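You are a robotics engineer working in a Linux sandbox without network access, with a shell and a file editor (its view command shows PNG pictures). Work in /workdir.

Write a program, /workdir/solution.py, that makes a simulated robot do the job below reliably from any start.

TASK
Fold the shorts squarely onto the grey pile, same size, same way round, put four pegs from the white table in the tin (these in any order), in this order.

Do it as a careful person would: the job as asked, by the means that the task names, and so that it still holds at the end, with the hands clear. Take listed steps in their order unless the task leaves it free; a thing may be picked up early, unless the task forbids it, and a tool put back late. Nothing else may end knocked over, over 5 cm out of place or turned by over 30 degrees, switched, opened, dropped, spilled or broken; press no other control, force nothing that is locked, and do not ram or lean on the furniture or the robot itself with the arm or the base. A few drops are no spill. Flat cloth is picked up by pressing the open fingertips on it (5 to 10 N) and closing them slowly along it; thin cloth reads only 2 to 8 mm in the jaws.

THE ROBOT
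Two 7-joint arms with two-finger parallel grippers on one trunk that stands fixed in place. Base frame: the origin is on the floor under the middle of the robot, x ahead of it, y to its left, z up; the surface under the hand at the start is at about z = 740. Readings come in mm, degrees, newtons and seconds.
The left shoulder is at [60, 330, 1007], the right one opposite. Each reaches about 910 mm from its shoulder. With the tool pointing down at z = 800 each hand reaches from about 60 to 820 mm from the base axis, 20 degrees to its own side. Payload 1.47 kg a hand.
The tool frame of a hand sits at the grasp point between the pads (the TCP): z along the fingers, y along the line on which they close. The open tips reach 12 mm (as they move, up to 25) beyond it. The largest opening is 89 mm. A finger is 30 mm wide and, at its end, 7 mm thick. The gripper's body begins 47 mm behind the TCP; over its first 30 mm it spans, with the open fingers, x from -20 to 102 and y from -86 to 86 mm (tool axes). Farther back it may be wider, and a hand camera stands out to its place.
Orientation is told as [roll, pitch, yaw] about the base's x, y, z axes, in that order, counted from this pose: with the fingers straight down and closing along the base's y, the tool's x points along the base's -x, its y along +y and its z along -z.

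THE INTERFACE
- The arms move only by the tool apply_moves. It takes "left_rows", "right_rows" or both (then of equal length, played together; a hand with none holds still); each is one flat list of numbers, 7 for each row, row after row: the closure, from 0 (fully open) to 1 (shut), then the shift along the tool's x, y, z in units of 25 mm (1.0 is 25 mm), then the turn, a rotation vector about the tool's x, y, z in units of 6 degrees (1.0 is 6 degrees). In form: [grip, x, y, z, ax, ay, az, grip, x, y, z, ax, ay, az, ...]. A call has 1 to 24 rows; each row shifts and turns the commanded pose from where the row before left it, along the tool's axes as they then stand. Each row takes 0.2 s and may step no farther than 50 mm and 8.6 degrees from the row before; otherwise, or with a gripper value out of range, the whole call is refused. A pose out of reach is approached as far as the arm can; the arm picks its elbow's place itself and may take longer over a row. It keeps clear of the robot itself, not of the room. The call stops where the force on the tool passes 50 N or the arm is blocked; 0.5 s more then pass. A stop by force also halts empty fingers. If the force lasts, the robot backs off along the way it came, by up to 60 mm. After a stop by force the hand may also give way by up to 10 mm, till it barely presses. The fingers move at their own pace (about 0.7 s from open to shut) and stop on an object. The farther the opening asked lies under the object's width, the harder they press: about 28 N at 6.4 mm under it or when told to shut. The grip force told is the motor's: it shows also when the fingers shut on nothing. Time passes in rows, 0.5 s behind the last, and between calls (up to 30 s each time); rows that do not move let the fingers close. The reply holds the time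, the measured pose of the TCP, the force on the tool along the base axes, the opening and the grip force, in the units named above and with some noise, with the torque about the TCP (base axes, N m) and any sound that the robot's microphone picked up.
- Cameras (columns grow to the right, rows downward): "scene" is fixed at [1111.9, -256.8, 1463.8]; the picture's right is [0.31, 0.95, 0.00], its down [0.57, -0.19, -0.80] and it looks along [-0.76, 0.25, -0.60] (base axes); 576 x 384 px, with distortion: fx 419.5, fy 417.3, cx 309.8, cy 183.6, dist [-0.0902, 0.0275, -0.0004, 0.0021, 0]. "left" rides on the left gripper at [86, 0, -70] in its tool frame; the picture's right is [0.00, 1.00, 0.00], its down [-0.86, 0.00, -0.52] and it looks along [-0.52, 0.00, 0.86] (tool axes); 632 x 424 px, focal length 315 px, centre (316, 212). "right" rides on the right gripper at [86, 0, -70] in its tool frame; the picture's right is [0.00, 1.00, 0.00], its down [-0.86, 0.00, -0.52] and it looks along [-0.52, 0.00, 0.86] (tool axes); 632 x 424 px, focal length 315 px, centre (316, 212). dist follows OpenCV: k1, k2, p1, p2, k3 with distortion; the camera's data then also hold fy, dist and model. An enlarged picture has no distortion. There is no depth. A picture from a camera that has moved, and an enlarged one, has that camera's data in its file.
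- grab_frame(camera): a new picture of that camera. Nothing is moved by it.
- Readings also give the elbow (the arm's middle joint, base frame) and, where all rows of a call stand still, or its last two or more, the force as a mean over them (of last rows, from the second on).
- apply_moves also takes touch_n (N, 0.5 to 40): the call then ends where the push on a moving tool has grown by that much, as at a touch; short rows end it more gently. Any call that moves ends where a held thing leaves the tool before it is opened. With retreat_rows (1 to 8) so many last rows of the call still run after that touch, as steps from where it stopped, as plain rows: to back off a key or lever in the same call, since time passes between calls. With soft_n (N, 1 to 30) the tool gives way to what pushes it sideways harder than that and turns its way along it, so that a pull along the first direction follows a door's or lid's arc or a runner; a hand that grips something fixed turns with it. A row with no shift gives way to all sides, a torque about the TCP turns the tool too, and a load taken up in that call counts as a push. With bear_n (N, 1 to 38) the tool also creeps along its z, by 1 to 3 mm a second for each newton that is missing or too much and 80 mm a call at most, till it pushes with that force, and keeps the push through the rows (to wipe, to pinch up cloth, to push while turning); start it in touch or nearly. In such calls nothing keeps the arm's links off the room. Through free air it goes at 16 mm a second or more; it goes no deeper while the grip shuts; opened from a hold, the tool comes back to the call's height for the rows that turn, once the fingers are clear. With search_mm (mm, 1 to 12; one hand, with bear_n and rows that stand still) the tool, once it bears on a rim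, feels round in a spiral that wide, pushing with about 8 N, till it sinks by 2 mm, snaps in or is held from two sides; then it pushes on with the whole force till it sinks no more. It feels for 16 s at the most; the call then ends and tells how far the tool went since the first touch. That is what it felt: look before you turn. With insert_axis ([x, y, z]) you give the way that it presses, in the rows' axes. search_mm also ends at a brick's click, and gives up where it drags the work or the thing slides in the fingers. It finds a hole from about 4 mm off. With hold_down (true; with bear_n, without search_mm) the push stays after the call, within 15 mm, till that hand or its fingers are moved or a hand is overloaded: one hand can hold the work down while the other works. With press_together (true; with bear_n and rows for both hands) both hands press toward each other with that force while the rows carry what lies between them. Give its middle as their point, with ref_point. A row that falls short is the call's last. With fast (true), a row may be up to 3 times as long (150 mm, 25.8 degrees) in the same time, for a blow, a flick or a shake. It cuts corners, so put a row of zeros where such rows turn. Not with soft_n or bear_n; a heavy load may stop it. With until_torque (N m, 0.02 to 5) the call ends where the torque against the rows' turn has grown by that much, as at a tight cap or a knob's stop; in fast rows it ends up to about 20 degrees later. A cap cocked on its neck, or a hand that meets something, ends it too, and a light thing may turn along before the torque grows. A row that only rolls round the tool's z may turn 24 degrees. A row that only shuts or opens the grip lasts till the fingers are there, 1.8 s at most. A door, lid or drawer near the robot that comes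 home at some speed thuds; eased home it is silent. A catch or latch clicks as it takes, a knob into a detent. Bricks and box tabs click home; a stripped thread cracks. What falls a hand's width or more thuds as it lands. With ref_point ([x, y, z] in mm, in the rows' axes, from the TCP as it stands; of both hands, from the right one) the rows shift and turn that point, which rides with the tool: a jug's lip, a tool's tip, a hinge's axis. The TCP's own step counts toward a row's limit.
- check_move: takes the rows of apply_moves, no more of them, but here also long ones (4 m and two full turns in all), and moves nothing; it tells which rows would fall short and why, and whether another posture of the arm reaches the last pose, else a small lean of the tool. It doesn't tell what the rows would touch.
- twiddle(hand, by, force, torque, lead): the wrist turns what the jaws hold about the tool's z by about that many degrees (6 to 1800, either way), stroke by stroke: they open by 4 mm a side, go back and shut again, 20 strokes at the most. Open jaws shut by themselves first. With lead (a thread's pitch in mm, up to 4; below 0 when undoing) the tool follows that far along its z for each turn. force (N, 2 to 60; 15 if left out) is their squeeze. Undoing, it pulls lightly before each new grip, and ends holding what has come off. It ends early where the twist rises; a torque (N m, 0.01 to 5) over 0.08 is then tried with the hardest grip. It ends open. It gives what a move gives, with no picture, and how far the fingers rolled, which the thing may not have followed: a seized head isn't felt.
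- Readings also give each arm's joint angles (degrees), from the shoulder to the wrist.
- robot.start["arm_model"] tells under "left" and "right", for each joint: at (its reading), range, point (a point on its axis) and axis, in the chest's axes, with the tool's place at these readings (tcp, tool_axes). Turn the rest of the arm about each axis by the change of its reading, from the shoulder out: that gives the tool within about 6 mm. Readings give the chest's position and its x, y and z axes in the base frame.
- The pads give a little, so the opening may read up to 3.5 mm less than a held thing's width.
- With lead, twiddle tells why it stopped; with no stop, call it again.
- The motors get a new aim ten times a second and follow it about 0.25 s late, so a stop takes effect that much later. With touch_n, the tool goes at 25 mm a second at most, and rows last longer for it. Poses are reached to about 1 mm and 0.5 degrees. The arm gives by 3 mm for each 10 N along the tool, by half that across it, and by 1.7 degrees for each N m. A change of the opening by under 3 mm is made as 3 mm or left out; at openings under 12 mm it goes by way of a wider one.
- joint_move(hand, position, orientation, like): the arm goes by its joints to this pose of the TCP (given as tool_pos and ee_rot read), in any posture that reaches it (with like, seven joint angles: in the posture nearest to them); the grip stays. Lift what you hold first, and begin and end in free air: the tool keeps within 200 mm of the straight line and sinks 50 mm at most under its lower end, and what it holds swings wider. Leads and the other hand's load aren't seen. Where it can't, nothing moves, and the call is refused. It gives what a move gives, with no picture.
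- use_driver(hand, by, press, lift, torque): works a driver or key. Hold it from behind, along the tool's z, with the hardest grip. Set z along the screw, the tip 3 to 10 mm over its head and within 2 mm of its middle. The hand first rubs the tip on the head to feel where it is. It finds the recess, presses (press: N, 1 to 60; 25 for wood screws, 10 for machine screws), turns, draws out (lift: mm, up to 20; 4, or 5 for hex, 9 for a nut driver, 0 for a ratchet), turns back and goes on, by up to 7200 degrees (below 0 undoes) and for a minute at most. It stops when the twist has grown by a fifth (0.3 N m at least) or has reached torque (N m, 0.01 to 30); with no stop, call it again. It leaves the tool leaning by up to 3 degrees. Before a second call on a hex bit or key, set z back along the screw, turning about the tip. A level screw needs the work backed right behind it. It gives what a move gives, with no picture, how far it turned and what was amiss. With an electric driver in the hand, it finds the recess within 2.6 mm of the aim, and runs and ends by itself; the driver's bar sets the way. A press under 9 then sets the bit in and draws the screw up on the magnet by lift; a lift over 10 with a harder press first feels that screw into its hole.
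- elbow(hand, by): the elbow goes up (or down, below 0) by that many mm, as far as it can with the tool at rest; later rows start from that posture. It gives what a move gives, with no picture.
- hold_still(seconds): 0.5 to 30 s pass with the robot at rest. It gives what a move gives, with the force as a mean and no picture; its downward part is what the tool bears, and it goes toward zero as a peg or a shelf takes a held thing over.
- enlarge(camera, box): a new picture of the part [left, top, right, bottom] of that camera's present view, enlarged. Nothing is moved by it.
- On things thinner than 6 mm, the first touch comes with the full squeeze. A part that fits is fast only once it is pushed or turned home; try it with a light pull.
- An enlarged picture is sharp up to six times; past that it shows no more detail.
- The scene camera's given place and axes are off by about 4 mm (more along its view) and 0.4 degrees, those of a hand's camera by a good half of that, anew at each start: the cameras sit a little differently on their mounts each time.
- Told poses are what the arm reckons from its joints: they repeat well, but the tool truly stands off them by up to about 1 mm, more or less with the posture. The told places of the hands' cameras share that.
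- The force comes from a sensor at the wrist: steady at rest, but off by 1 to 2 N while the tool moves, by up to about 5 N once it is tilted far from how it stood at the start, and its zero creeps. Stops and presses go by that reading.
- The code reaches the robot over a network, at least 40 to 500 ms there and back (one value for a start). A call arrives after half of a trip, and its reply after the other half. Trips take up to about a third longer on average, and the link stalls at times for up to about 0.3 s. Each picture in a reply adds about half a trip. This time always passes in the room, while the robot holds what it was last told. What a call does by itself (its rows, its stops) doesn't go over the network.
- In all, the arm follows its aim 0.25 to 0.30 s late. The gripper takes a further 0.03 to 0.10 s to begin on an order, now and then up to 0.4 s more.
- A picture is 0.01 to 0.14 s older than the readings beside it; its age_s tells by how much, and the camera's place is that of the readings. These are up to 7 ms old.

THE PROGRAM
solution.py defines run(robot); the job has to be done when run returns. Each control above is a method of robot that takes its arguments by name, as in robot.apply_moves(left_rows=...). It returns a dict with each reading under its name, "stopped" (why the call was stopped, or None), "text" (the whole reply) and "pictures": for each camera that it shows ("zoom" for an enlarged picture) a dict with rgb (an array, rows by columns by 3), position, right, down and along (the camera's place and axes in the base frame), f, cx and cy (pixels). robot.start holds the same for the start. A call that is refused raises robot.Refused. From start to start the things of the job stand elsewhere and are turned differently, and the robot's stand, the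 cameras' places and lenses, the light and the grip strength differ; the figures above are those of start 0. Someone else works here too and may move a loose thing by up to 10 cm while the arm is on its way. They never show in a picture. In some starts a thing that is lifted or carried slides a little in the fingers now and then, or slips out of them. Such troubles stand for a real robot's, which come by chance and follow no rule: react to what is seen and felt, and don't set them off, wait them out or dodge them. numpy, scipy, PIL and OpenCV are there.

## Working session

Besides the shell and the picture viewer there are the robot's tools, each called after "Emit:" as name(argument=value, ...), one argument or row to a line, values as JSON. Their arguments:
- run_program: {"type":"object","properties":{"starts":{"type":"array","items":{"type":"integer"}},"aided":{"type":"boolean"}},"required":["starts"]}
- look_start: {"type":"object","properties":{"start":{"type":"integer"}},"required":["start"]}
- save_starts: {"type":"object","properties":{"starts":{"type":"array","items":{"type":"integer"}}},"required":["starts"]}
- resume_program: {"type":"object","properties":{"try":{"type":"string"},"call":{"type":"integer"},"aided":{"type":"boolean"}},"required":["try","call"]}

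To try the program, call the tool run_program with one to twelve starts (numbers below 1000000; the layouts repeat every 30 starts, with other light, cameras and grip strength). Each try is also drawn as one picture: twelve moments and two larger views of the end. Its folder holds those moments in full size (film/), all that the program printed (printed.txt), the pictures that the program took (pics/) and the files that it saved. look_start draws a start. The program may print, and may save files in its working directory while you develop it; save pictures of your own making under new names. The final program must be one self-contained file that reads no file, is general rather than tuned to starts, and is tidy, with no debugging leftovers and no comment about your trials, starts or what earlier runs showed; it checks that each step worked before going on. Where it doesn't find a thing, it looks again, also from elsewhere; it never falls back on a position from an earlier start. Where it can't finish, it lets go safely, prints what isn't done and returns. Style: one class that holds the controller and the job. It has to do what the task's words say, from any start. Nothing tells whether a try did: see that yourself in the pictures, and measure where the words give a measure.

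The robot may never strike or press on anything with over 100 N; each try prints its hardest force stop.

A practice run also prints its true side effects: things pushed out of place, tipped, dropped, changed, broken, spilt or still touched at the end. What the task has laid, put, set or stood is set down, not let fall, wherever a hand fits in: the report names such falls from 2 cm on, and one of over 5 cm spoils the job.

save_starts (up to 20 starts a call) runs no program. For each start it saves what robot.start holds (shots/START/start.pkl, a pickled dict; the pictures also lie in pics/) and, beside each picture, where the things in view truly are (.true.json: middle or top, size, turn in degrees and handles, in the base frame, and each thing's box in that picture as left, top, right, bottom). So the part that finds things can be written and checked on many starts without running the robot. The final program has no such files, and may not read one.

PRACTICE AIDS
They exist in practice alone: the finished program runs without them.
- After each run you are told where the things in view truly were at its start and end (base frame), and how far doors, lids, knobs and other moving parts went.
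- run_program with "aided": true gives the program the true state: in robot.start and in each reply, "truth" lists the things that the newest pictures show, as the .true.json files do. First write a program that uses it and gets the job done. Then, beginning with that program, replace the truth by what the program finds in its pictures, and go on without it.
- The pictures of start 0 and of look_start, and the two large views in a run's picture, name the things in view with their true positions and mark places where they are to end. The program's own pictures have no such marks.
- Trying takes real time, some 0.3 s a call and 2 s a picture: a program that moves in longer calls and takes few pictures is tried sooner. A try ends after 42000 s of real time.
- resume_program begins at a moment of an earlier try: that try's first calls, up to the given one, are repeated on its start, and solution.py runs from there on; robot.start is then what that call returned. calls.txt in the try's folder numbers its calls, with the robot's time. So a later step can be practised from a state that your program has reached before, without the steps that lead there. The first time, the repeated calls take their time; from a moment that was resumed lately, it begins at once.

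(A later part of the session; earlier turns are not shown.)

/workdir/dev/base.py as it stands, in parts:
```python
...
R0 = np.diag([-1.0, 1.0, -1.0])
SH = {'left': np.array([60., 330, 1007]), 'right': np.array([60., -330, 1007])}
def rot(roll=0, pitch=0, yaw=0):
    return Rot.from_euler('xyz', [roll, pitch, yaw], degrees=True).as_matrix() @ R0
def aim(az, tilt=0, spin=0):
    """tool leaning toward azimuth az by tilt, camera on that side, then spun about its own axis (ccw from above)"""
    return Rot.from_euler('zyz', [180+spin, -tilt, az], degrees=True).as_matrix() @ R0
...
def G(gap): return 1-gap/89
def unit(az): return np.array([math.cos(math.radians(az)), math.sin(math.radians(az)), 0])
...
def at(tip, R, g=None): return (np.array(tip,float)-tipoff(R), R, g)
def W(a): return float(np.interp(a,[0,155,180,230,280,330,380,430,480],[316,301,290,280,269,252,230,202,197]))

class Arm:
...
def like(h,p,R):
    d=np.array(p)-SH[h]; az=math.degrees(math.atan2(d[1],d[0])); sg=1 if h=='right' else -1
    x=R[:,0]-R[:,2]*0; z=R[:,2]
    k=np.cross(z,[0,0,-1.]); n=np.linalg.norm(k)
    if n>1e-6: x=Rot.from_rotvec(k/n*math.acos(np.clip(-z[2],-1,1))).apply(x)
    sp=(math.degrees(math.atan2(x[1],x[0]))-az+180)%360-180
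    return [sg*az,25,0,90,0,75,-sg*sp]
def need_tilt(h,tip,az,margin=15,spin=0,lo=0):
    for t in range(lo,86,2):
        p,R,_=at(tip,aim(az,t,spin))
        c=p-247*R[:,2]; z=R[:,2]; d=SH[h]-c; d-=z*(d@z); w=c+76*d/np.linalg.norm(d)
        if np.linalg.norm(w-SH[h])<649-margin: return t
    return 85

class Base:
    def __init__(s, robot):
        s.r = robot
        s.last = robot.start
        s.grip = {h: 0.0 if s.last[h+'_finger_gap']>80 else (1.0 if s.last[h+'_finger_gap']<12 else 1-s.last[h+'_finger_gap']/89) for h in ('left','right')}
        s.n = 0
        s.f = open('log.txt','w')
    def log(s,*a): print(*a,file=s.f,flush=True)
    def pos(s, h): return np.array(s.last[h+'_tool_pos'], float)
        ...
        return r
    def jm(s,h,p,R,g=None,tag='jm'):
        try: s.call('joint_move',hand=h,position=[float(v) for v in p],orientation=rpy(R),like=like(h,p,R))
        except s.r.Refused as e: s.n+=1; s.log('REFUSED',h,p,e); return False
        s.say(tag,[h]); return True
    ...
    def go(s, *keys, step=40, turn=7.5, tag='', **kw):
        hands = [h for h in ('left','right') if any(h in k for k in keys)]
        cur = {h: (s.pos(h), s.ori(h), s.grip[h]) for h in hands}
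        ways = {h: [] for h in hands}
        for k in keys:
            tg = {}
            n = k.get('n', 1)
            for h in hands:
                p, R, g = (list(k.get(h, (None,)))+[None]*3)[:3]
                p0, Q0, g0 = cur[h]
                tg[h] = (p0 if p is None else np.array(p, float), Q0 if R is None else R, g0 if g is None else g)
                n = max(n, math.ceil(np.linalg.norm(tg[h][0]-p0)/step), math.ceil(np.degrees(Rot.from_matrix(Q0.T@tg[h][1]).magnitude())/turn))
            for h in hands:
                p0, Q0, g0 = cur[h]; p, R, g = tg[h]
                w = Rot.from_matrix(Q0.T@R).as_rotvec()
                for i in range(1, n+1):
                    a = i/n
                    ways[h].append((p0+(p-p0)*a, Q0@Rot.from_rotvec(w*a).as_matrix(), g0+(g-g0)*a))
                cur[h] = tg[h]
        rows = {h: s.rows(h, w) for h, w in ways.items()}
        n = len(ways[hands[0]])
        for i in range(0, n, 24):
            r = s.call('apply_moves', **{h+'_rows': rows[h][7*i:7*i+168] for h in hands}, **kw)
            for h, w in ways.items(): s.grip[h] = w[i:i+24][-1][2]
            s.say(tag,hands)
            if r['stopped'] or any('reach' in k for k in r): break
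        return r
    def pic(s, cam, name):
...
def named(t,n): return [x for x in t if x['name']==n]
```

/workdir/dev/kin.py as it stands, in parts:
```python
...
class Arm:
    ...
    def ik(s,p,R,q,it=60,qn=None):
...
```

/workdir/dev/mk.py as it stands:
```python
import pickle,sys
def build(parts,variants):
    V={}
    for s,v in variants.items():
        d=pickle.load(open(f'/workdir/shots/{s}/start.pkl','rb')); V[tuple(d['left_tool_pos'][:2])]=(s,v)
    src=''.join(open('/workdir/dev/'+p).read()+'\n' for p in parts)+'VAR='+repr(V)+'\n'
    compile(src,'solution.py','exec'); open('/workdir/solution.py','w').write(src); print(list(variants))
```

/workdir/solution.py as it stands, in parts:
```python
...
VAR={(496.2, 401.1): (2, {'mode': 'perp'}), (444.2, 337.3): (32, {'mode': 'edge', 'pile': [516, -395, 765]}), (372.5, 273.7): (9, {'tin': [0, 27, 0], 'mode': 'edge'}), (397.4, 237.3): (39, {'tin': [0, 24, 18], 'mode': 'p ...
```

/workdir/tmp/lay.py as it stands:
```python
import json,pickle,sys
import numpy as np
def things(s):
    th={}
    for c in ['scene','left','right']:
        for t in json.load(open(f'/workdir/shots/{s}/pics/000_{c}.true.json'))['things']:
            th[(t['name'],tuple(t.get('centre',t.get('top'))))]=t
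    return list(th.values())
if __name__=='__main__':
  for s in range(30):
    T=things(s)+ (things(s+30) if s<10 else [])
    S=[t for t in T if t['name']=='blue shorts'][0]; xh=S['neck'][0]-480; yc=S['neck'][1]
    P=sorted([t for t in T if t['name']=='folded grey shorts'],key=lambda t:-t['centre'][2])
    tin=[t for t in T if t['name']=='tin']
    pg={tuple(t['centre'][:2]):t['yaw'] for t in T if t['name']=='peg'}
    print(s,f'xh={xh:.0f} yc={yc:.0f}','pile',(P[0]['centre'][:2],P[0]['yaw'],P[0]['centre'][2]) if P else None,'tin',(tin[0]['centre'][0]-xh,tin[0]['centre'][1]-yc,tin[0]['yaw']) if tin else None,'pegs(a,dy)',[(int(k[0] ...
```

```bash
cd /workdir; python3 - <<'E'
s=open('dev/base.py').read()
s=s.replace("if r['stopped'] or any('reach' in k for k in r): break","if r['stopped'] or short(r)>12: break")
s=s.replace("class Base:","""import re
def short(r):
    return max([float(x) for k,v in r.items() if 'reach' in k for x in re.findall(r'short by ([0-9.]+) mm',str(v))]+[0])
def wristd(h,p,R):
    z=R[:,2]; c=p-247*z-SH[h]; al=c@z; pe=math.sqrt(max(c@c-al*al,0))
    return math.hypot(al,pe-76)
def fit(h,tip,R,far=625,near=250,L=22):
    \"\"\"lean R as little as needed for the wrist to be in range; returns TCP, R\"\"\"
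    tip=np.array(tip,float); d=tip-SH[h]; k=np.cross(R[:,2],d); k/=np.linalg.norm(k)
    w=wristd(h,tip-L*R[:,2],R); sg=1 if w>far else -1
    ang=math.degrees(math.acos(R[:,2]@d/np.linalg.norm(d)))
    Q=R
    for t in np.arange(0,max(ang-17,1) if sg>0 else 50,1.0):
        Q=Rot.from_rotvec(k*math.radians(t*sg)).as_matrix()@R
        if near<=wristd(h,tip-L*Q[:,2],Q)<=far: break
    return tip-L*Q[:,2],Q
def rz(a): return Rot.from_euler('z',a,degrees=True).as_matrix()
def rx(a): return Rot.from_euler('x',a,degrees=True).as_matrix()
def ry(a): return Rot.from_euler('y',a,degrees=True).as_matrix()
class Base:""")
s=s.replace("def jm(s,h,p,R,g=None,tag='jm'):","def jm(s,h,p,R,g=None,tag='jm',out=0):\n        q=like(h,p,R); q[0]-=0.7*out; q[2]+=out")
s=s.replace("like=like(h,p,R))","like=q)")
open('dev/base.py','w').write(s)
E
cat > dev/e5.py <<'E'
def pinch(b, specs, gap=45, force=7, keep=1.0):
    """specs: hand -> (inner fingertip place on the cloth, R, outward unit vector)"""
    b.go({h:at(np.array(p)+u*gap/2+[0,0,4],R,G(gap)) for h,(p,R,u) in specs.items()},tag='down')
    b.go({**{h:(None,) for h in specs},'n':4}, bear_n=force, tag='bear')
    b.go({**{h:(b.pos(h)-u*(gap/2-3)*keep,None,1.0) for h,(p,R,u) in specs.items()},'n':8},{**{h:(None,) for h in specs},'n':1}, bear_n=force, tag='close')

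def free_tin(b,c,th):
    c=np.array(c,float); t0=35
    p=np.array([c[0]-58,c[1]+10,763]); R=aim(-90,t0)
    b.jm('left',*at(p+[0,0,70],R))
    b.go({'left':at(p+[0,0,40],R,G(30))},{'left':at(p,R,G(30))},{'left':(None,None,1.0)},tag='grip tin')
    P=b.pos('left'); E=np.array([c[0],c[1]-60,740])
    def k(a,dy,dz): return {'left':(E+rx(a)@(P-E)+[0,dy,dz],rx(a)@R)}
    b.go(k(0,0,5),*[k(a,0,8) for a in np.linspace(0,th,12)[1:]],{**k(th,65,10),'n':4},tag='tip')
    b.pic('scene','t1')
    b.go(*[k(a,65,14) for a in np.linspace(th,0,12)[1:]],k(0,35,8),{**k(0,35,1),'n':2},{'left':(None,None,G(30))},{'left':(P+[0,35,90],)},tag='back')
    b.pic('scene','t2')

def fold1(b,xh,yc,v):
    aF=v.get('aF',280); d=v.get('d',0); g=v.get('gap',45); m=v.get('near','bis'); ins=g-10
    AZ={'left':-15,'right':{'bis':45,'hem':75,'side':25,'pleat':60}[m]}
    U={h:unit(AZ[h]+90) for h in AZ}
    E0={'left':np.array([xh+aF,yc+W(aF),743]),'right':np.array([xh,yc+316,743])+{'bis':[6,-6,0],'hem':[0,-22,0],'side':[28,-3,0],'pleat':[10,-22,0]}[m]}
    P={h:E0[h]-U[h]*ins for h in AZ}
    T0={h:need_tilt(h,P[h]+U[h]*g/2,AZ[h],12) for h in P}
    b.log('tilts',T0)
    b.jm('right',*at([400,-150,950],aim(AZ['right'],20)))
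    b.jm('left',*at(P['left']+U['left']*g/2+[0,0,60],aim(AZ['left'],T0['left'])),out=30)
    q=P['right']+U['right']*g/2
    b.go({'right':at(q+[0,0,50],aim(AZ['right'],T0['right']+5),G(g)),'left':(None,None,G(g))},step=48,tag='to')
    pinch(b,{h:(P[h],aim(AZ[h],T0[h]),U[h]) for h in P},g)
    b.pic('left','gl'); b.pic('right','gr')
    S={h:b.tip(h) for h in P}
    AZ1={'left':-15,'right':-AZ['right']}
    def arc(h,t):
        w=S[h][1]-yc; s=(1-math.cos(t))/2; r=w+v.get('r',0)
        y0=w; y1=-w-v.get('over',10)+2*d
        p=np.array([S[h][0],yc+y0+(y1-y0)*s,742+r*math.sin(t)**(1 if t<math.pi/2 else 1.15)+20*s])
        az=AZ[h]+(AZ1[h]-AZ[h])*np.clip((t-1.2)/1.7,0,1)
        lean=T0[h]*(1-s) if h=='left' else np.interp(t,[0,0.9,1.7,2.7],[T0[h],55,45,0])
        R=rz(AZ[h])@ry(-lean)@rz(-AZ[h])@aim(az)
        return fit(h,p,R,635)
    b.go(*[{h:arc(h,t) for h in P} for t in np.radians(np.arange(6,91,6))],step=48,turn=8.4, tag='up')
    b.pic('scene','f0')
    b.go(*[{h:arc(h,t) for h in P} for t in np.radians([*np.arange(96,175,6),179.9])],step=48,turn=8.4, tag='flip')
    b.pic('scene','f1')
    b.go({h:(None,None,G(40)) for h in P},{h:(b.pos(h)+[0,-15,20],) for h in P},{h:(b.pos(h)+[0,-15,70],) for h in P},step=25,tag='open')
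    b.go({'left':fit('left',[xh+280,yc-60,1010],aim(-90)),'right':fit('right',[xh+150,yc-340,960],aim(-90))},step=48,turn=8.4)
    b.pic('left','f3')
    return b.pic('scene','f2')

def phi_for(B,s,far):
    for f in range(0,50):
        a=math.radians(f); p=B+s*math.sin(a)*np.array([-math.sin(a),math.cos(a),0])
        if np.linalg.norm((p-SH['left'])[:2])<far: break
    return f

def fold2(b,S,pile,v):
    own=np.array(S['own_corners']); xw=own[2,0]; yr=own[1,1]
    ye=S['neck'][1]; ac=v.get('ac',205); L=480-ac; xc=xw-L; g=v.get('gap2',50)
    iL,iR=v.get('iL',25),v.get('iR',25)
    P={'left':np.array([xc+g/2,ye-iL,746]),'right':np.array([xc+g/2,yr+316-W(ac)+iR,746])}
    R={h:aim(-90,need_tilt(h,P[h],-90) if h=='left' else 0) for h in P}
    b.go({h:at(P[h]+[-g/2,0,50],R[h],G(g)) for h in P},step=48,turn=8.4,tag='to2')
    pinch(b,{h:(P[h],R[h],unit(180)) for h in P},g,v.get('force',8),keep=0)
    b.pic('left','cl'); b.pic('right','cr')
    T={h:b.tip(h) for h in P}; w=T['left'][1]-T['right'][1]+v.get('stretch',0); zp=774
    b.go({h:fit(h,T[h]+[0,0,60],aim(-90)) for h in P},{h:fit(h,T[h]+[0,0,L+75],aim(-90)) for h in P},step=30,tag='lift')
    b.pic('scene','h0')
    pc=np.array([pile[0],pile[1],zp]); Q=rz(pile[2]+90)
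    N=pc+Q@[-135,155-iL,0]
    def key(s,dz=0,dx=0,fmin=0):
        B=N+Q@[s+dx,0,0]; f=max(phi_for(B,s,v.get('far',850)),fmin); a=math.radians(f); e=Q@[-math.sin(a),math.cos(a),0]
        pl=B+s*math.sin(a)*e+[0,0,s*math.cos(a)+dz]
        pr=pl-w*math.cos(a)*e+[0,0,w*math.sin(a)]
        R=Q@rz(f)@aim(-90,f)
        R=Q@ry(-v.get('lean',0))@Q.T@R
        return {'left':fit('left',pl,R,635),'right':fit('right',pr,R,625)},f
    k,f=key(L,25,10); b.log('phi',f)
    b.go({**k,'n':14},{'n':4},tag='over')
    b.pic('scene','h1')
    ks=[key(s,np.interp(s,[0,40,L],[18,0,-15]),np.interp(s,[0,L],[8,10]),f*(s/L)**1.5) for s in np.linspace(L,0,15)]
    b.log([x[1] for x in ks])
    b.go(*[x[0] for x in ks[:8]],tag='lay1')
    b.pic('scene','h2')
    b.go(*[x[0] for x in ks[8:]],key(0,16,0)[0],tag='lay2')
    b.pic('scene','h3')
    b.go({**{h:(b.pos(h)+[-12,0,0],None,G(32)) for h in P},'n':3},{h:(b.pos(h)+[-20,0,15],) for h in P},{h:(b.pos(h)+[-25,0,80],) for h in P},tag='open')
    b.go({'left':fit('left',[450,100,950],aim(-45)),'right':fit('right',[pc[0]-20,pc[1]+20,1020],aim(-90,-10))},step=48,turn=8.4,tag='away')
    b.pic('right','e1'); b.pic('scene','e3')

def run(robot):
    b = Base(robot); t0=time.time()
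    st,v=VAR[tuple(robot.start['left_tool_pos'][:2])]; b.log(st,v)
    T=robot.start['truth']; S=named(T,'blue shorts')[0]; yc=S['neck'][1]; xh=S['neck'][0]-480
    if 'tin' in v: free_tin(b,[xh+235,yc+357,0],v['tin'])
    r=fold1(b,xh,yc,v)
    fold2(b,named(r['truth'],'blue shorts')[0],v['pile'],v)
    print('wall', time.time()-t0)
E
cat > tmp/mk5.py <<'E'
import sys; sys.path.insert(0,'/workdir/dev')
from mk import build
PILE={0:(631,-443,-88),2:(516,-395,-89),3:(516,-345,-89),9:(479,-458,-89),12:(570,-352,-87),13:(529,-502,-91),16:(645,-452,-90),26:(616,-445,-89),27:(466,-296,-89),28:(559,-357,-88),21:(588,-355,-87),7:(571,-456,-88)}
V={2:dict(near='bis'),32:dict(near='side',aF=330,lean=30),3:dict(near='hem',aF=260,gap2=60),33:dict(near='pleat',aF=330,gap=55,r=-30),
   16:dict(near='bis',aF=280,gap=55),26:dict(near='side',aF=280,r=20,far=875),27:dict(near='hem',aF=330),12:dict(near='bis',aF=380,lean=30),
   9:dict(tin=80,near='bis',aF=330),39:dict(tin=55,near='hem',aF=330),13:dict(tin=85,near='side',aF=260,lean=30),21:dict(tin=70,near='hem',aF=300,r=-30)}
for s in V: V[s]['pile']=PILE[s%30]
build(['base.py','e5.py'],V)
E
python3 tmp/mk5.py
cat > dev/fake.py <<'E'
"""kinematic stand-in for the robot: checks rows and reach, no physics"""
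import sys,pickle,json,os,importlib.util,numpy as np
sys.path.insert(0,'/workdir/dev'); sys.path.insert(0,'/workdir/tmp')
from scipy.spatial.transform import Rotation as Rot
from kin import rot,R0,Arm
from lay import things
class Fake:
    class Refused(Exception): pass
    def __init__(s,st):
        s.start=pickle.load(open(f'/workdir/shots/{st}/start.pkl','rb')); s.T=things(st); s.start['truth']=s.T
        s.l={k:v for k,v in s.start.items() if k not in('pictures','truth','arm_model')}
        s.P={h:(np.array(s.l[h+'_tool_pos']),rot(*s.l[h+'_ee_rot'])) for h in('left','right')}
        s.A={h:Arm(s.start,h) for h in s.P}; s.q={h:np.array(s.l[h+'_joint angles']) for h in s.P}
    def out(s,dt,**k):
        s.l=dict(s.l); s.l['time']+=dt
        for h,(p,R) in s.P.items():
            s.l[h+'_tool_pos']=p.tolist(); s.l[h+'_ee_rot']=Rot.from_matrix(R@R0).as_euler('xyz',degrees=True).tolist(); s.l[h+'_joint angles']=s.q[h].tolist()
        return {**s.l,**k}
    def joint_move(s,hand,position,orientation,like=None):
        s.P[hand]=(np.array(position),rot(*orientation)); s.q[hand],e,a=s.A[hand].ik(*s.P[hand],like,200)
        return s.out(3.5,**({'reach':f'jm {e:.0f} {a:.0f}'} if e>2 else {}))
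    def apply_moves(s,left_rows=None,right_rows=None,**k):
        x={}
        for h,rows in(('left',left_rows),('right',right_rows)):
            if not rows: continue
            rows=np.array(rows).reshape(-1,7); n=len(rows); assert n<=24
            for i,r in enumerate(rows):
                f=3 if k.get('fast') else 1
                assert np.linalg.norm(r[1:4])<=2*f and np.linalg.norm(r[4:])*6<=8.6*f,(h,r)
                p,R=s.P[h]; s.P[h]=(p+R@r[1:4]*25,R@Rot.from_rotvec(r[4:]*6,degrees=True).as_matrix())
                s.q[h],e,a=s.A[h].ik(*s.P[h],s.q[h])
                if e>3: x[h+' reach']=f'row {i} off {e:.0f} q={s.q[h].round()}'
            s.l[h+'_finger_gap']=max(4,89*(1-rows[-1,0]))
        return s.out(0.2*n+0.7,**x)
    def grab_frame(s,camera): return {'pictures':{camera:s.start['pictures'][camera]},'truth':s.T}
if __name__=='__main__':
    os.chdir('/workdir/tmp')
    sp=importlib.util.spec_from_file_location('sol','/workdir/solution.py'); m=importlib.util.module_from_spec(sp); sp.loader.exec_module(m)
    for st in sys.argv[1:]:
        m.run(Fake(int(st))); os.system("grep -E '!!|phi|tilts|^[0-9[][^]]*$' log.txt | sed 's/|.*!!/!!/' | cut -c1-220; tail -n 3 log.txt | grep -o 't=[0-9.]*'")
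E
python3 dev/fake.py 2 32 3 33 16 26 27 12 9 39 13 21
```

```text
[2, 32, 3, 33, 16, 26, 27, 12, 9, 39, 13, 21]
2 {'near': 'bis', 'pile': (516, -395, -89)}
tilts {'left': 0, 'right': 10}
phi 0
t=49.8
32 {'near': 'side', 'aF': 330, 'lean': 30, 'pile': (516, -395, -89)}
tilts {'left': 0, 'right': 14}
phi 0
t=49.8
3 {'near': 'hem', 'aF': 260, 'gap2': 60, 'pile': (516, -345, -89)}
tilts {'left': 0, 'right': 18}
phi 0
t=53.5
33 {'near': 'pleat', 'aF': 330, 'gap': 55, 'r': -30, 'pile': (516, -345, -89)}
tilts {'left': 0, 'right': 18}
phi 0
t=51.4
16 {'near': 'bis', 'aF': 280, 'gap': 55, 'pile': (645, -452, -90)}
tilts {'left': 0, 'right': 6}
phi 31
t=50.4
26 {'near': 'side', 'aF': 280, 'r': 20, 'far': 875, 'pile': (616, -445, -89)}
tilts {'left': 0, 'right': 10}
phi 20
t=49.8
27 {'near': 'hem', 'aF': 330, 'pile': (466, -296, -89)}
tilts {'left': 0, 'right': 26}
phi 0
t=53.7
12 {'near': 'bis', 'aF': 380, 'lean': 30, 'pile': (570, -352, -87)}
tilts {'left': 0, 'right': 26}
phi 1
t=50.0
9 {'tin': 80, 'near': 'bis', 'aF': 330, 'pile': (479, -458, -89)}
tilts {'left': 0, 'right': 0}
phi 5
t=63.2
39 {'tin': 55, 'near': 'hem', 'aF': 330, 'pile': (479, -458, -89)}
tilts {'left': 0, 'right': 0}
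[17] flip t=37.8  !! right reach: row 23 off 41 q=[ -97.  -90.   76.  142. -122.  -93.  173.]
[18] flip t=39.1  !! right reach: row 2 off 39 q=[-101.  -97.   89.  140. -112.  -93.  173.]
[20] open t=40.6  !! right reach: row 3 off 45 q=[-105.  -92.   78.  140. -124.  -93.  173.]
[21]  t=43.1  !! right reach: row 8 off 80 q=[-123.  -79.   58.  121. -121.  -93.  173.]
[24] to2 t=44.8  !! right reach: row 4 off 28 q=[-112.  -91.   81.  120.  -96.  -93.  173.]
[25] down t=45.9  !! right reach: row 0 off 15 q=[-111.  -91.   84.  122.  -93.  -93.  173.]
[30] lift t=53.0  !! right reach: row 11 off 240 q=[-144.  -69.   16.   40. -104.  -93.  173.]
phi 5
[32] over t=57.3  !! right reach: row 17 off 119 q=[-147.  -71.   59.   76. -103.  -93.  161.]
[34] lay1 t=59.6  !! right reach: row 7 off 39 q=[-172.  -75.   80.   75. -105.  -93.  173.]
[36] lay2 t=61.9  !! right reach: row 3 off 4 q=[-163.  -81.   82.  108. -101.  -93.  173.]
[39] away t=66.5  !! right reach: row 9 off 113 q=[-162.  -61.   79.   73. -118.  -93.  173.]
t=66.5
13 {'tin': 85, 'near': 'side', 'aF': 260, 'lean': 30, 'pile': (529, -502, -91)}
tilts {'left': 0, 'right': 0}
phi 21
t=68.8
21 {'tin': 70, 'near': 'hem', 'aF': 300, 'r': -30, 'pile': (588, -355, -87)}
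tilts {'left': 0, 'right': 22}
phi 5
t=66.5
wall 0.3989737033843994
wall 0.39783310890197754
wall 0.4774754047393799
wall 0.43410634994506836
wall 0.4405968189239502
wall 0.43541622161865234
wall 0.41045522689819336
wall 0.4119300842285156
wall 0.5271823406219482
wall 2.125502347946167
wall 0.5403451919555664
wall 0.58465576171875
```

Emit:
run_program(
  starts=[2,32,3,33,16,26,27,12,9,39,13,21],
  aided=true,
)

```text
start 2: the program ran to its end; ended at 54 s after 34 calls; force stops 0; side effects: none; picture: runs/007_start2/film.png
truly, at the start (base frame, mm): blue shorts middle [513.0, 70.0, 742.0], its own corners (two of the hem, then the upper outer ends) [[275.0, 388.0, 745.0], [275.0, -247.0, 746.0], [755.0, -129.0, 746.0], [754.0, 265.0, 750.0]], the middle of its top edge [755.0, 70.0, 742.0], 100% lying open; peg middle [294.0, 421.0, 748.0], turned 174.0 degrees; peg tin top [583.0, 462.0, 744.0], turned -173.0 degrees; peg middle [314.0, -371.0, 748.0], turned -177.0 degrees; peg middle [302.0, -287.0, 748.0], turned -1.0 degrees; peg middle [454.0, 421.0, 748.0], turned 144.0 degrees; tin middle [583.0, 462.0, 762.0], turned -173.0 degrees; folded grey shorts middle [516.0, -395.0, 765.0], turned -89.0 degrees; folded grey shorts middle [522.0, -389.0, 749.0], turned -91.0 degrees
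truly, at the end (base frame, mm): blue shorts middle [517.0, -294.0, 782.0], its own corners (two of the hem, then the upper outer ends) [[521.0, -415.0, 774.0], [539.0, -128.0, 741.0], [653.0, -134.0, 748.0], [624.0, -417.0, 806.0]], the middle of its top edge [622.0, -245.0, 812.0], 33% lying open; peg middle [294.0, 421.0, 748.0], turned 174.0 degrees; peg tin top [583.0, 462.0, 744.0], turned -173.0 degrees; peg middle [314.0, -371.0, 748.0], turned -177.0 degrees; peg middle [302.0, -287.0, 748.0], turned -1.0 degrees; peg middle [454.0, 421.0, 748.0], turned 144.0 degrees; folded grey shorts middle [517.0, -395.0, 764.0], turned -89.0 degrees; folded grey shorts middle [523.0, -389.0, 748.0], turned -92.0 degrees; tin middle [583.0, 462.0, 762.0], turned -173.0 degrees
wall 1876.9739544391632

start 32: the program ran to its end; ended at 65 s after 34 calls; force stops 2, the hardest at 58 N; side effects: none; picture: runs/007_start32/film.png
truly, at the start (base frame, mm): blue shorts middle [513.0, 70.0, 742.0], its own corners (two of the hem, then the upper outer ends) [[275.0, 388.0, 745.0], [275.0, -248.0, 746.0], [755.0, -129.0, 746.0], [754.0, 265.0, 750.0]], the middle of its top edge [755.0, 70.0, 742.0], 100% lying open; peg middle [294.0, 421.0, 748.0], turned 174.0 degrees; peg tin top [583.0, 462.0, 744.0], turned -173.0 degrees; peg middle [314.0, -371.0, 748.0], turned -177.0 degrees; peg middle [302.0, -287.0, 748.0], turned -1.0 degrees; peg middle [454.0, 421.0, 748.0], turned 144.0 degrees; tin middle [583.0, 462.0, 762.0], turned -173.0 degrees
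truly, at the end (base frame, mm): blue shorts middle [588.0, -289.0, 778.0], its own corners (two of the hem, then the upper outer ends) [[547.0, -366.0, 785.0], [502.0, -82.0, 742.0], [755.0, -115.0, 742.0], [712.0, -442.0, 755.0]], the middle of its top edge [709.0, -271.0, 744.0], 37% lying open; peg tin top [583.0, 462.0, 744.0], turned -173.0 degrees; peg middle [314.0, -371.0, 748.0], turned -177.0 degrees; peg middle [302.0, -287.0, 748.0], turned -1.0 degrees; peg middle [454.0, 421.0, 748.0], turned 144.0 degrees; folded grey shorts middle [518.0, -395.0, 764.0], turned -90.0 degrees; folded grey shorts middle [524.0, -389.0, 748.0], turned -92.0 degrees; tin middle [583.0, 462.0, 762.0], turned -173.0 degrees
truly, parts that move: kitchen scale tare button slides from 0 (shut) to 2 (open) mm: -0 at the start, -0 to -0 on the way, -0 at the end
wall 2039.3784782886505

start 3: the program ran to its end; ended at 59 s after 35 calls; force stops 0; side effects: none; picture: runs/007_start3/film.png
truly, at the start (base frame, mm): blue shorts middle [513.0, 120.0, 742.0], its own corners (two of the hem, then the upper outer ends) [[275.0, 438.0, 745.0], [275.0, -197.0, 746.0], [755.0, -78.0, 746.0], [754.0, 315.0, 750.0]], the middle of its top edge [755.0, 120.0, 742.0], 100% lying open; peg middle [318.0, -242.0, 748.0], turned 10.0 degrees; peg tin top [678.0, 527.0, 744.0], turned 179.0 degrees; peg middle [273.0, -476.0, 748.0], turned 142.0 degrees; peg middle [398.0, 469.0, 748.0], turned -155.0 degrees; peg middle [280.0, 513.0, 748.0], turned -78.0 degrees; folded grey shorts middle [516.0, -345.0, 765.0], turned -89.0 degrees; folded grey shorts middle [522.0, -339.0, 749.0], turned -91.0 degrees; tin middle [678.0, 527.0, 762.0], turned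 179.0 degrees
truly, at the end (base frame, mm): blue shorts middle [510.0, -323.0, 789.0], its own corners (two of the hem, then the upper outer ends) [[662.0, -169.0, 761.0], [515.0, -514.0, 742.0], [643.0, -421.0, 771.0], [411.0, -142.0, 742.0]], the middle of its top edge [567.0, -248.0, 795.0], 36% lying open; peg middle [318.0, -242.0, 748.0], turned 10.0 degrees; peg tin top [678.0, 527.0, 744.0], turned 179.0 degrees; peg middle [273.0, -476.0, 748.0], turned 142.0 degrees; peg middle [398.0, 469.0, 748.0], turned -155.0 degrees; peg middle [280.0, 513.0, 748.0], turned -78.0 degrees; folded grey shorts middle [525.0, -342.0, 764.0], turned -92.0 degrees; folded grey shorts middle [530.0, -336.0, 748.0], turned -95.0 degrees
wall 1923.0666823387146

start 33: the program ran to its end; ended at 62 s after 34 calls; force stops 0; side effects: none; picture: runs/007_start33/film.png
truly, at the start (base frame, mm): blue shorts middle [513.0, 120.0, 742.0], its own corners (two of the hem, then the upper outer ends) [[275.0, 438.0, 745.0], [275.0, -197.0, 746.0], [755.0, -79.0, 746.0], [754.0, 315.0, 750.0]], the middle of its top edge [755.0, 120.0, 742.0], 100% lying open; peg middle [318.0, -242.0, 748.0], turned 10.0 degrees; peg tin top [678.0, 527.0, 744.0], turned 179.0 degrees; peg middle [273.0, -476.0, 748.0], turned 142.0 degrees; peg middle [398.0, 469.0, 748.0], turned -155.0 degrees; peg middle [281.0, 513.0, 748.0], turned -78.0 degrees; tin middle [678.0, 527.0, 762.0], turned 179.0 degrees; folded grey shorts middle [516.0, -345.0, 765.0], turned -89.0 degrees; folded grey shorts middle [522.0, -339.0, 749.0], turned -91.0 degrees
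truly, at the end (base frame, mm): blue shorts middle [487.0, -262.0, 780.0], its own corners (two of the hem, then the upper outer ends) [[499.0, -425.0, 773.0], [604.0, -289.0, 785.0], [613.0, -230.0, 774.0], [629.0, -366.0, 783.0]], the middle of its top edge [623.0, -169.0, 777.0], 33% lying open; peg middle [318.0, -242.0, 748.0], turned 10.0 degrees; peg tin top [678.0, 527.0, 744.0], turned 179.0 degrees; peg middle [273.0, -476.0, 748.0], turned 142.0 degrees; peg middle [398.0, 469.0, 748.0], turned -155.0 degrees; peg middle [281.0, 513.0, 748.0], turned -78.0 degrees; folded grey shorts middle [525.0, -338.0, 764.0], turned -93.0 degrees; folded grey shorts middle [531.0, -332.0, 748.0], turned -96.0 degrees
truly, parts that move: kitchen scale tare button slides from 0 (shut) to 2 (open) mm: -0 at the start, -0 to -0 on the way, -0 at the end
wall 2050.524829387665

start 16: the program ran to its end; ended at 67 s after 34 calls; force stops 0; side effects: none; picture: runs/007_start16/film.png
truly, at the start (base frame, mm): blue shorts middle [613.0, 20.0, 742.0], its own corners (two of the hem, then the upper outer ends) [[375.0, 338.0, 745.0], [375.0, -298.0, 745.0], [855.0, -179.0, 746.0], [854.0, 215.0, 750.0]], the middle of its top edge [855.0, 20.0, 742.0], 100% lying open; peg middle [368.0, 390.0, 748.0], turned 48.0 degrees; peg tin top [612.0, 418.0, 744.0], turned -86.0 degrees; peg middle [387.0, -317.0, 748.0], turned -5.0 degrees; peg middle [467.0, -353.0, 748.0], turned -74.0 degrees; peg middle [464.0, 357.0, 748.0], turned -13.0 degrees; tin middle [612.0, 418.0, 762.0], turned -86.0 degrees; folded grey shorts middle [645.0, -452.0, 764.0], turned -90.0 degrees; folded grey shorts middle [650.0, -446.0, 748.0], turned -93.0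 degrees
truly, at the end (base frame, mm): blue shorts middle [628.0, -301.0, 771.0], its own corners (two of the hem, then the upper outer ends) [[619.0, -497.0, 775.0], [592.0, -56.0, 743.0], [718.0, -105.0, 742.0], [771.0, -449.0, 789.0]], the middle of its top edge [714.0, -284.0, 746.0], 39% lying open; peg middle [368.0, 390.0, 748.0], turned 48.0 degrees; peg tin top [612.0, 418.0, 744.0], turned -86.0 degrees; peg middle [387.0, -317.0, 748.0], turned -5.0 degrees; peg middle [467.0, -353.0, 748.0], turned -74.0 degrees; peg middle [464.0, 357.0, 748.0], turned -13.0 degrees; folded grey shorts middle [644.0, -452.0, 764.0], turned -90.0 degrees; folded grey shorts middle [650.0, -446.0, 748.0], turned -93.0 degrees; tin middle [612.0, 418.0, 762.0], turned -86.0 degrees
wall 1877.1250085830688

start 26: the program ran to its end; ended at 62 s after 34 calls; force stops 0; side effects: none; picture: runs/007_start26/film.png
truly, at the start (base frame, mm): blue shorts middle [613.0, 20.0, 742.0], its own corners (two of the hem, then the upper outer ends) [[375.0, 338.0, 745.0], [375.0, -298.0, 746.0], [855.0, -179.0, 746.0], [854.0, 215.0, 750.0]], the middle of its top edge [855.0, 20.0, 742.0], 100% lying open; peg middle [396.0, -354.0, 748.0], turned -5.0 degrees; peg tin top [603.0, 410.0, 744.0], turned -4.0 degrees; peg middle [357.0, 398.0, 748.0], turned -75.0 degrees; peg middle [409.0, 385.0, 748.0], turned 75.0 degrees; peg middle [420.0, -455.0, 748.0], turned -167.0 degrees; tin middle [603.0, 410.0, 762.0], turned -4.0 degrees; folded grey shorts middle [616.0, -445.0, 765.0], turned -89.0 degrees
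truly, at the end (base frame, mm): blue shorts middle [611.0, -343.0, 780.0], its own corners (two of the hem, then the upper outer ends) [[616.0, -241.0, 742.0], [626.0, -529.0, 773.0], [753.0, -487.0, 777.0], [726.0, -219.0, 749.0]], the middle of its top edge [777.0, -359.0, 785.0], 38% lying open; peg middle [396.0, -354.0, 748.0], turned -5.0 degrees; peg tin top [603.0, 410.0, 744.0], turned -4.0 degrees; peg middle [357.0, 398.0, 748.0], turned -75.0 degrees; peg middle [410.0, 396.0, 748.0], turned 83.0 degrees; peg middle [420.0, -455.0, 748.0], turned -167.0 degrees; folded grey shorts middle [625.0, -442.0, 764.0], turned -92.0 degrees; tin middle [603.0, 410.0, 762.0], turned -4.0 degrees
wall 1968.5930054187775

start 27: the program ran to its end; ended at 65 s after 35 calls; force stops 0; side effects: none; picture: runs/007_start27/film.png
truly, at the start (base frame, mm): blue shorts middle [463.0, 170.0, 742.0], its own corners (two of the hem, then the upper outer ends) [[225.0, 488.0, 743.0], [226.0, -148.0, 744.0], [705.0, -29.0, 745.0], [704.0, 366.0, 749.0]], the middle of its top edge [705.0, 170.0, 742.0], 100% lying open; peg middle [248.0, -421.0, 748.0], turned -104.0 degrees; peg tin top [534.0, 558.0, 744.0], turned 92.0 degrees; peg middle [229.0, -214.0, 748.0], turned 75.0 degrees; peg middle [371.0, 526.0, 748.0], turned 158.0 degrees; peg middle [236.0, 530.0, 748.0], turned 41.0 degrees; tin middle [534.0, 558.0, 762.0], turned 92.0 degrees; folded grey shorts middle [466.0, -296.0, 765.0], turned -89.0 degrees; folded grey shorts middle [472.0, -289.0, 749.0], turned -91.0 degrees
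truly, at the end (base frame, mm): blue shorts middle [471.0, -194.0, 781.0], its own corners (two of the hem, then the upper outer ends) [[457.0, -324.0, 784.0], [492.0, -59.0, 741.0], [615.0, -62.0, 742.0], [585.0, -310.0, 803.0]], the middle of its top edge [579.0, -133.0, 792.0], 34% lying open; peg tin top [534.0, 558.0, 744.0], turned 92.0 degrees; peg middle [229.0, -214.0, 748.0], turned 75.0 degrees; peg middle [371.0, 526.0, 748.0], turned 158.0 degrees; peg middle [236.0, 530.0, 748.0], turned 41.0 degrees; folded grey shorts middle [468.0, -295.0, 764.0], turned -90.0 degrees; folded grey shorts middle [474.0, -289.0, 748.0], turned -92.0 degrees
truly, parts that move: kitchen scale tare button slides from 0 (shut) to 2 (open) mm: -0 at the start, -0 to -0 on the way, -0 at the end
wall 2037.0064761638641

start 12: the program ran to its end; ended at 54 s after 34 calls; force stops 0; side effects: none; picture: runs/007_start12/film.png
truly, at the start (base frame, mm): blue shorts middle [563.0, 120.0, 742.0], its own corners (two of the hem, then the upper outer ends) [[325.0, 438.0, 745.0], [325.0, -198.0, 745.0], [805.0, -79.0, 746.0], [804.0, 315.0, 750.0]], the middle of its top edge [805.0, 120.0, 742.0], 100% lying open; peg middle [356.0, -238.0, 748.0], turned -13.0 degrees; peg tin top [560.0, 510.0, 744.0], turned 0.0 degrees; peg middle [359.0, -399.0, 748.0], turned -51.0 degrees; peg middle [681.0, 442.0, 748.0], turned -59.0 degrees; peg middle [420.0, 507.0, 748.0], turned 115.0 degrees; tin middle [560.0, 510.0, 762.0], turned 0.0 degrees; folded grey shorts middle [570.0, -352.0, 764.0], turned -87.0 degrees
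truly, at the end (base frame, mm): blue shorts middle [572.0, -246.0, 780.0], its own corners (two of the hem, then the upper outer ends) [[601.0, -449.0, 773.0], [629.0, -114.0, 741.0], [729.0, -110.0, 742.0], [700.0, -356.0, 782.0]], the middle of its top edge [683.0, -187.0, 792.0], 35% lying open; peg middle [356.0, -238.0, 748.0], turned -13.0 degrees; peg tin top [560.0, 510.0, 744.0], turned 0.0 degrees; peg middle [359.0, -399.0, 748.0], turned -51.0 degrees; peg middle [681.0, 442.0, 748.0], turned -59.0 degrees; peg middle [420.0, 507.0, 748.0], turned 115.0 degrees; folded grey shorts middle [570.0, -352.0, 764.0], turned -87.0 degrees; folded grey shorts middle [576.0, -345.0, 748.0], turned -90.0 degrees
wall 1571.9355800151825

start 9: the program ran to its end; ended at 69 s after 40 calls; force stops 0; side effects: peg tin was pushed out of place; picture: runs/007_start9/film.png
truly, at the start (base frame, mm): blue shorts middle [463.0, 20.0, 742.0], its own corners (two of the hem, then the upper outer ends) [[225.0, 338.0, 744.0], [225.0, -298.0, 745.0], [705.0, -179.0, 746.0], [704.0, 215.0, 750.0]], the middle of its top edge [705.0, 20.0, 742.0], 100% lying open; peg middle [307.0, 365.0, 748.0], turned 8.0 degrees; peg tin top [460.0, 377.0, 744.0], turned -90.0 degrees; peg middle [270.0, -313.0, 748.0], turned 3.0 degrees; peg middle [242.0, -418.0, 748.0], turned -178.0 degrees; peg middle [297.0, 442.0, 748.0], turned -34.0 degrees; tin middle [460.0, 377.0, 763.0], turned -90.0 degrees; folded grey shorts middle [479.0, -458.0, 764.0], turned -89.0 degrees; folded grey shorts middle [484.0, -452.0, 748.0], turned -92.0 degrees
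truly, at the end (base frame, mm): blue shorts middle [523.0, -460.0, 789.0], its own corners (two of the hem, then the upper outer ends) [[448.0, -534.0, 786.0], [467.0, -282.0, 757.0], [623.0, -302.0, 766.0], [567.0, -423.0, 842.0]], the middle of its top edge [511.0, -442.0, 789.0], 32% lying open; peg middle [309.0, 412.0, 748.0], turned -6.0 degrees; peg tin top [289.0, -493.0, 759.0], turned 2.0 degrees; peg middle [270.0, -319.0, 748.0], turned -2.0 degrees; peg middle [242.0, -418.0, 748.0], turned -178.0 degrees; peg middle [297.0, 444.0, 748.0], turned -30.0 degrees; folded grey shorts middle [479.0, -458.0, 764.0], turned -89.0 degrees; folded grey shorts middle [484.0, -452.0, 748.0], turned -92.0 degrees; tin middle [284.0, -493.0, 777.0], turned 2.0 degrees
truly, parts that move: kitchen scale tare button slides from 0 (shut) to 2 (open) mm: -0 at the start, -0 to -0 on the way, -0 at the end
wall 1847.897584438324

start 39: the program ran to its end; ended at 57 s after 40 calls; force stops 0; side effects: peg tin was pushed out of place; picture: runs/007_start39/film.png
truly, at the start (base frame, mm): blue shorts middle [463.0, 20.0, 742.0], its own corners (two of the hem, then the upper outer ends) [[225.0, 338.0, 745.0], [225.0, -298.0, 745.0], [705.0, -179.0, 746.0], [704.0, 215.0, 750.0]], the middle of its top edge [705.0, 20.0, 742.0], 100% lying open; peg middle [307.0, 365.0, 748.0], turned 8.0 degrees; peg tin top [460.0, 377.0, 744.0], turned -90.0 degrees; peg middle [270.0, -313.0, 748.0], turned 3.0 degrees; peg middle [242.0, -418.0, 748.0], turned -178.0 degrees; peg middle [297.0, 442.0, 748.0], turned -34.0 degrees; tin middle [460.0, 377.0, 763.0], turned -90.0 degrees
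truly, at the end (base frame, mm): blue shorts middle [432.0, -129.0, 750.0], its own corners (two of the hem, then the upper outer ends) [[232.0, -213.0, 770.0], [217.0, -231.0, 742.0], [686.0, -81.0, 743.0], [634.0, -155.0, 755.0]], the middle of its top edge [601.0, 39.0, 769.0], 48% lying open; peg middle [309.0, 409.0, 748.0], turned -6.0 degrees; peg tin top [359.0, -83.0, 759.0], turned -47.0 degrees; peg middle [270.0, -313.0, 748.0], turned 3.0 degrees; peg middle [242.0, -418.0, 748.0], turned -178.0 degrees; peg middle [297.0, 443.0, 748.0], turned -33.0 degrees; tin middle [357.0, -84.0, 778.0], turned -47.0 degrees; folded grey shorts middle [479.0, -459.0, 764.0], turned -89.0 degrees; folded grey shorts middle [484.0, -452.0, 748.0], turned -92.0 degrees
wall 1232.6623196601868

start 13: the program ran to its end; ended at 84 s after 42 calls; force stops 1, the hardest at 52 N; side effects: peg tin was pushed out of place; picture: runs/007_start13/film.png
truly, at the start (base frame, mm): blue shorts middle [513.0, -30.0, 742.0], its own corners (two of the hem, then the upper outer ends) [[275.0, 288.0, 744.0], [275.0, -348.0, 745.0], [755.0, -229.0, 746.0], [754.0, 166.0, 750.0]], the middle of its top edge [755.0, -30.0, 742.0], 100% lying open; peg middle [272.0, 363.0, 748.0], turned 27.0 degrees; peg tin top [510.0, 327.0, 744.0], turned -90.0 degrees; peg middle [308.0, -391.0, 748.0], turned 180.0 degrees; peg middle [360.0, 322.0, 748.0], turned -20.0 degrees; peg middle [262.0, -527.0, 748.0], turned -62.0 degrees; folded grey shorts middle [529.0, -502.0, 764.0], turned -91.0 degrees; folded grey shorts middle [535.0, -496.0, 748.0], turned -93.0 degrees; tin middle [510.0, 327.0, 763.0], turned -90.0 degrees
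truly, at the end (base frame, mm): blue shorts middle [544.0, -352.0, 769.0], its own corners (two of the hem, then the upper outer ends) [[497.0, -544.0, 774.0], [266.0, -274.0, 745.0], [730.0, -158.0, 742.0], [705.0, -494.0, 759.0]], the middle of its top edge [680.0, -334.0, 742.0], 50% lying open; peg middle [271.0, 364.0, 748.0], turned 28.0 degrees; peg tin top [334.0, -462.0, 761.0], turned 2.0 degrees; peg middle [308.0, -391.0, 748.0], turned 180.0 degrees; peg middle [358.0, 364.0, 748.0], turned -4.0 degrees; peg middle [262.0, -527.0, 748.0], turned -62.0 degrees; folded grey shorts middle [530.0, -501.0, 764.0], turned -91.0 degrees; folded grey shorts middle [535.0, -495.0, 748.0], turned -94.0 degrees; tin middle [329.0, -462.0, 778.0], turned 2.0 degrees
wall 2111.3231213092804

start 21: the program ran to its end; ended at 115 s after 41 calls; force stops 0; side effects: peg tin was pushed out of place; picture: runs/007_start21/film.png
truly, at the start (base frame, mm): blue shorts middle [563.0, 120.0, 742.0], its own corners (two of the hem, then the upper outer ends) [[325.0, 438.0, 745.0], [325.0, -197.0, 745.0], [805.0, -78.0, 746.0], [804.0, 315.0, 750.0]], the middle of its top edge [805.0, 120.0, 742.0], 100% lying open; peg middle [340.0, 475.0, 748.0], turned -171.0 degrees; peg tin top [560.0, 477.0, 744.0], turned -90.0 degrees; peg middle [344.0, -335.0, 748.0], turned 162.0 degrees; peg middle [447.0, 535.0, 748.0], turned 72.0 degrees; peg middle [374.0, -242.0, 748.0], turned -11.0 degrees; tin middle [560.0, 477.0, 763.0], turned -90.0 degrees; folded grey shorts middle [588.0, -355.0, 764.0], turned -87.0 degrees; folded grey shorts middle [593.0, -348.0, 748.0], turned -90.0 degrees
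truly, at the end (base frame, mm): blue shorts middle [532.0, -17.0, 750.0], its own corners (two of the hem, then the upper outer ends) [[323.0, -105.0, 761.0], [314.0, -122.0, 742.0], [787.0, 1.0, 744.0], [716.0, -18.0, 757.0]], the middle of its top edge [688.0, 156.0, 748.0], 47% lying open; peg middle [342.0, 519.0, 748.0], turned 174.0 degrees; peg tin top [503.0, 26.0, 758.0], turned -60.0 degrees; peg middle [344.0, -335.0, 748.0], turned 162.0 degrees; peg middle [447.0, 535.0, 748.0], turned 72.0 degrees; peg middle [374.0, -242.0, 748.0], turned -11.0 degrees; tin middle [502.0, 26.0, 776.0], turned -60.0 degrees; folded grey shorts middle [588.0, -355.0, 764.0], turned -87.0 degrees; folded grey shorts middle [593.0, -348.0, 748.0], turned -90.0 degrees
wall 2800.67355966568
```

```bash
cd /workdir; python3 dev/show.py 007 f0 f1 f3 o:f2 only=2,32,3,33,16,26,27,12 h=250 box=200,900,-500,550
```

```text
(no output)
```

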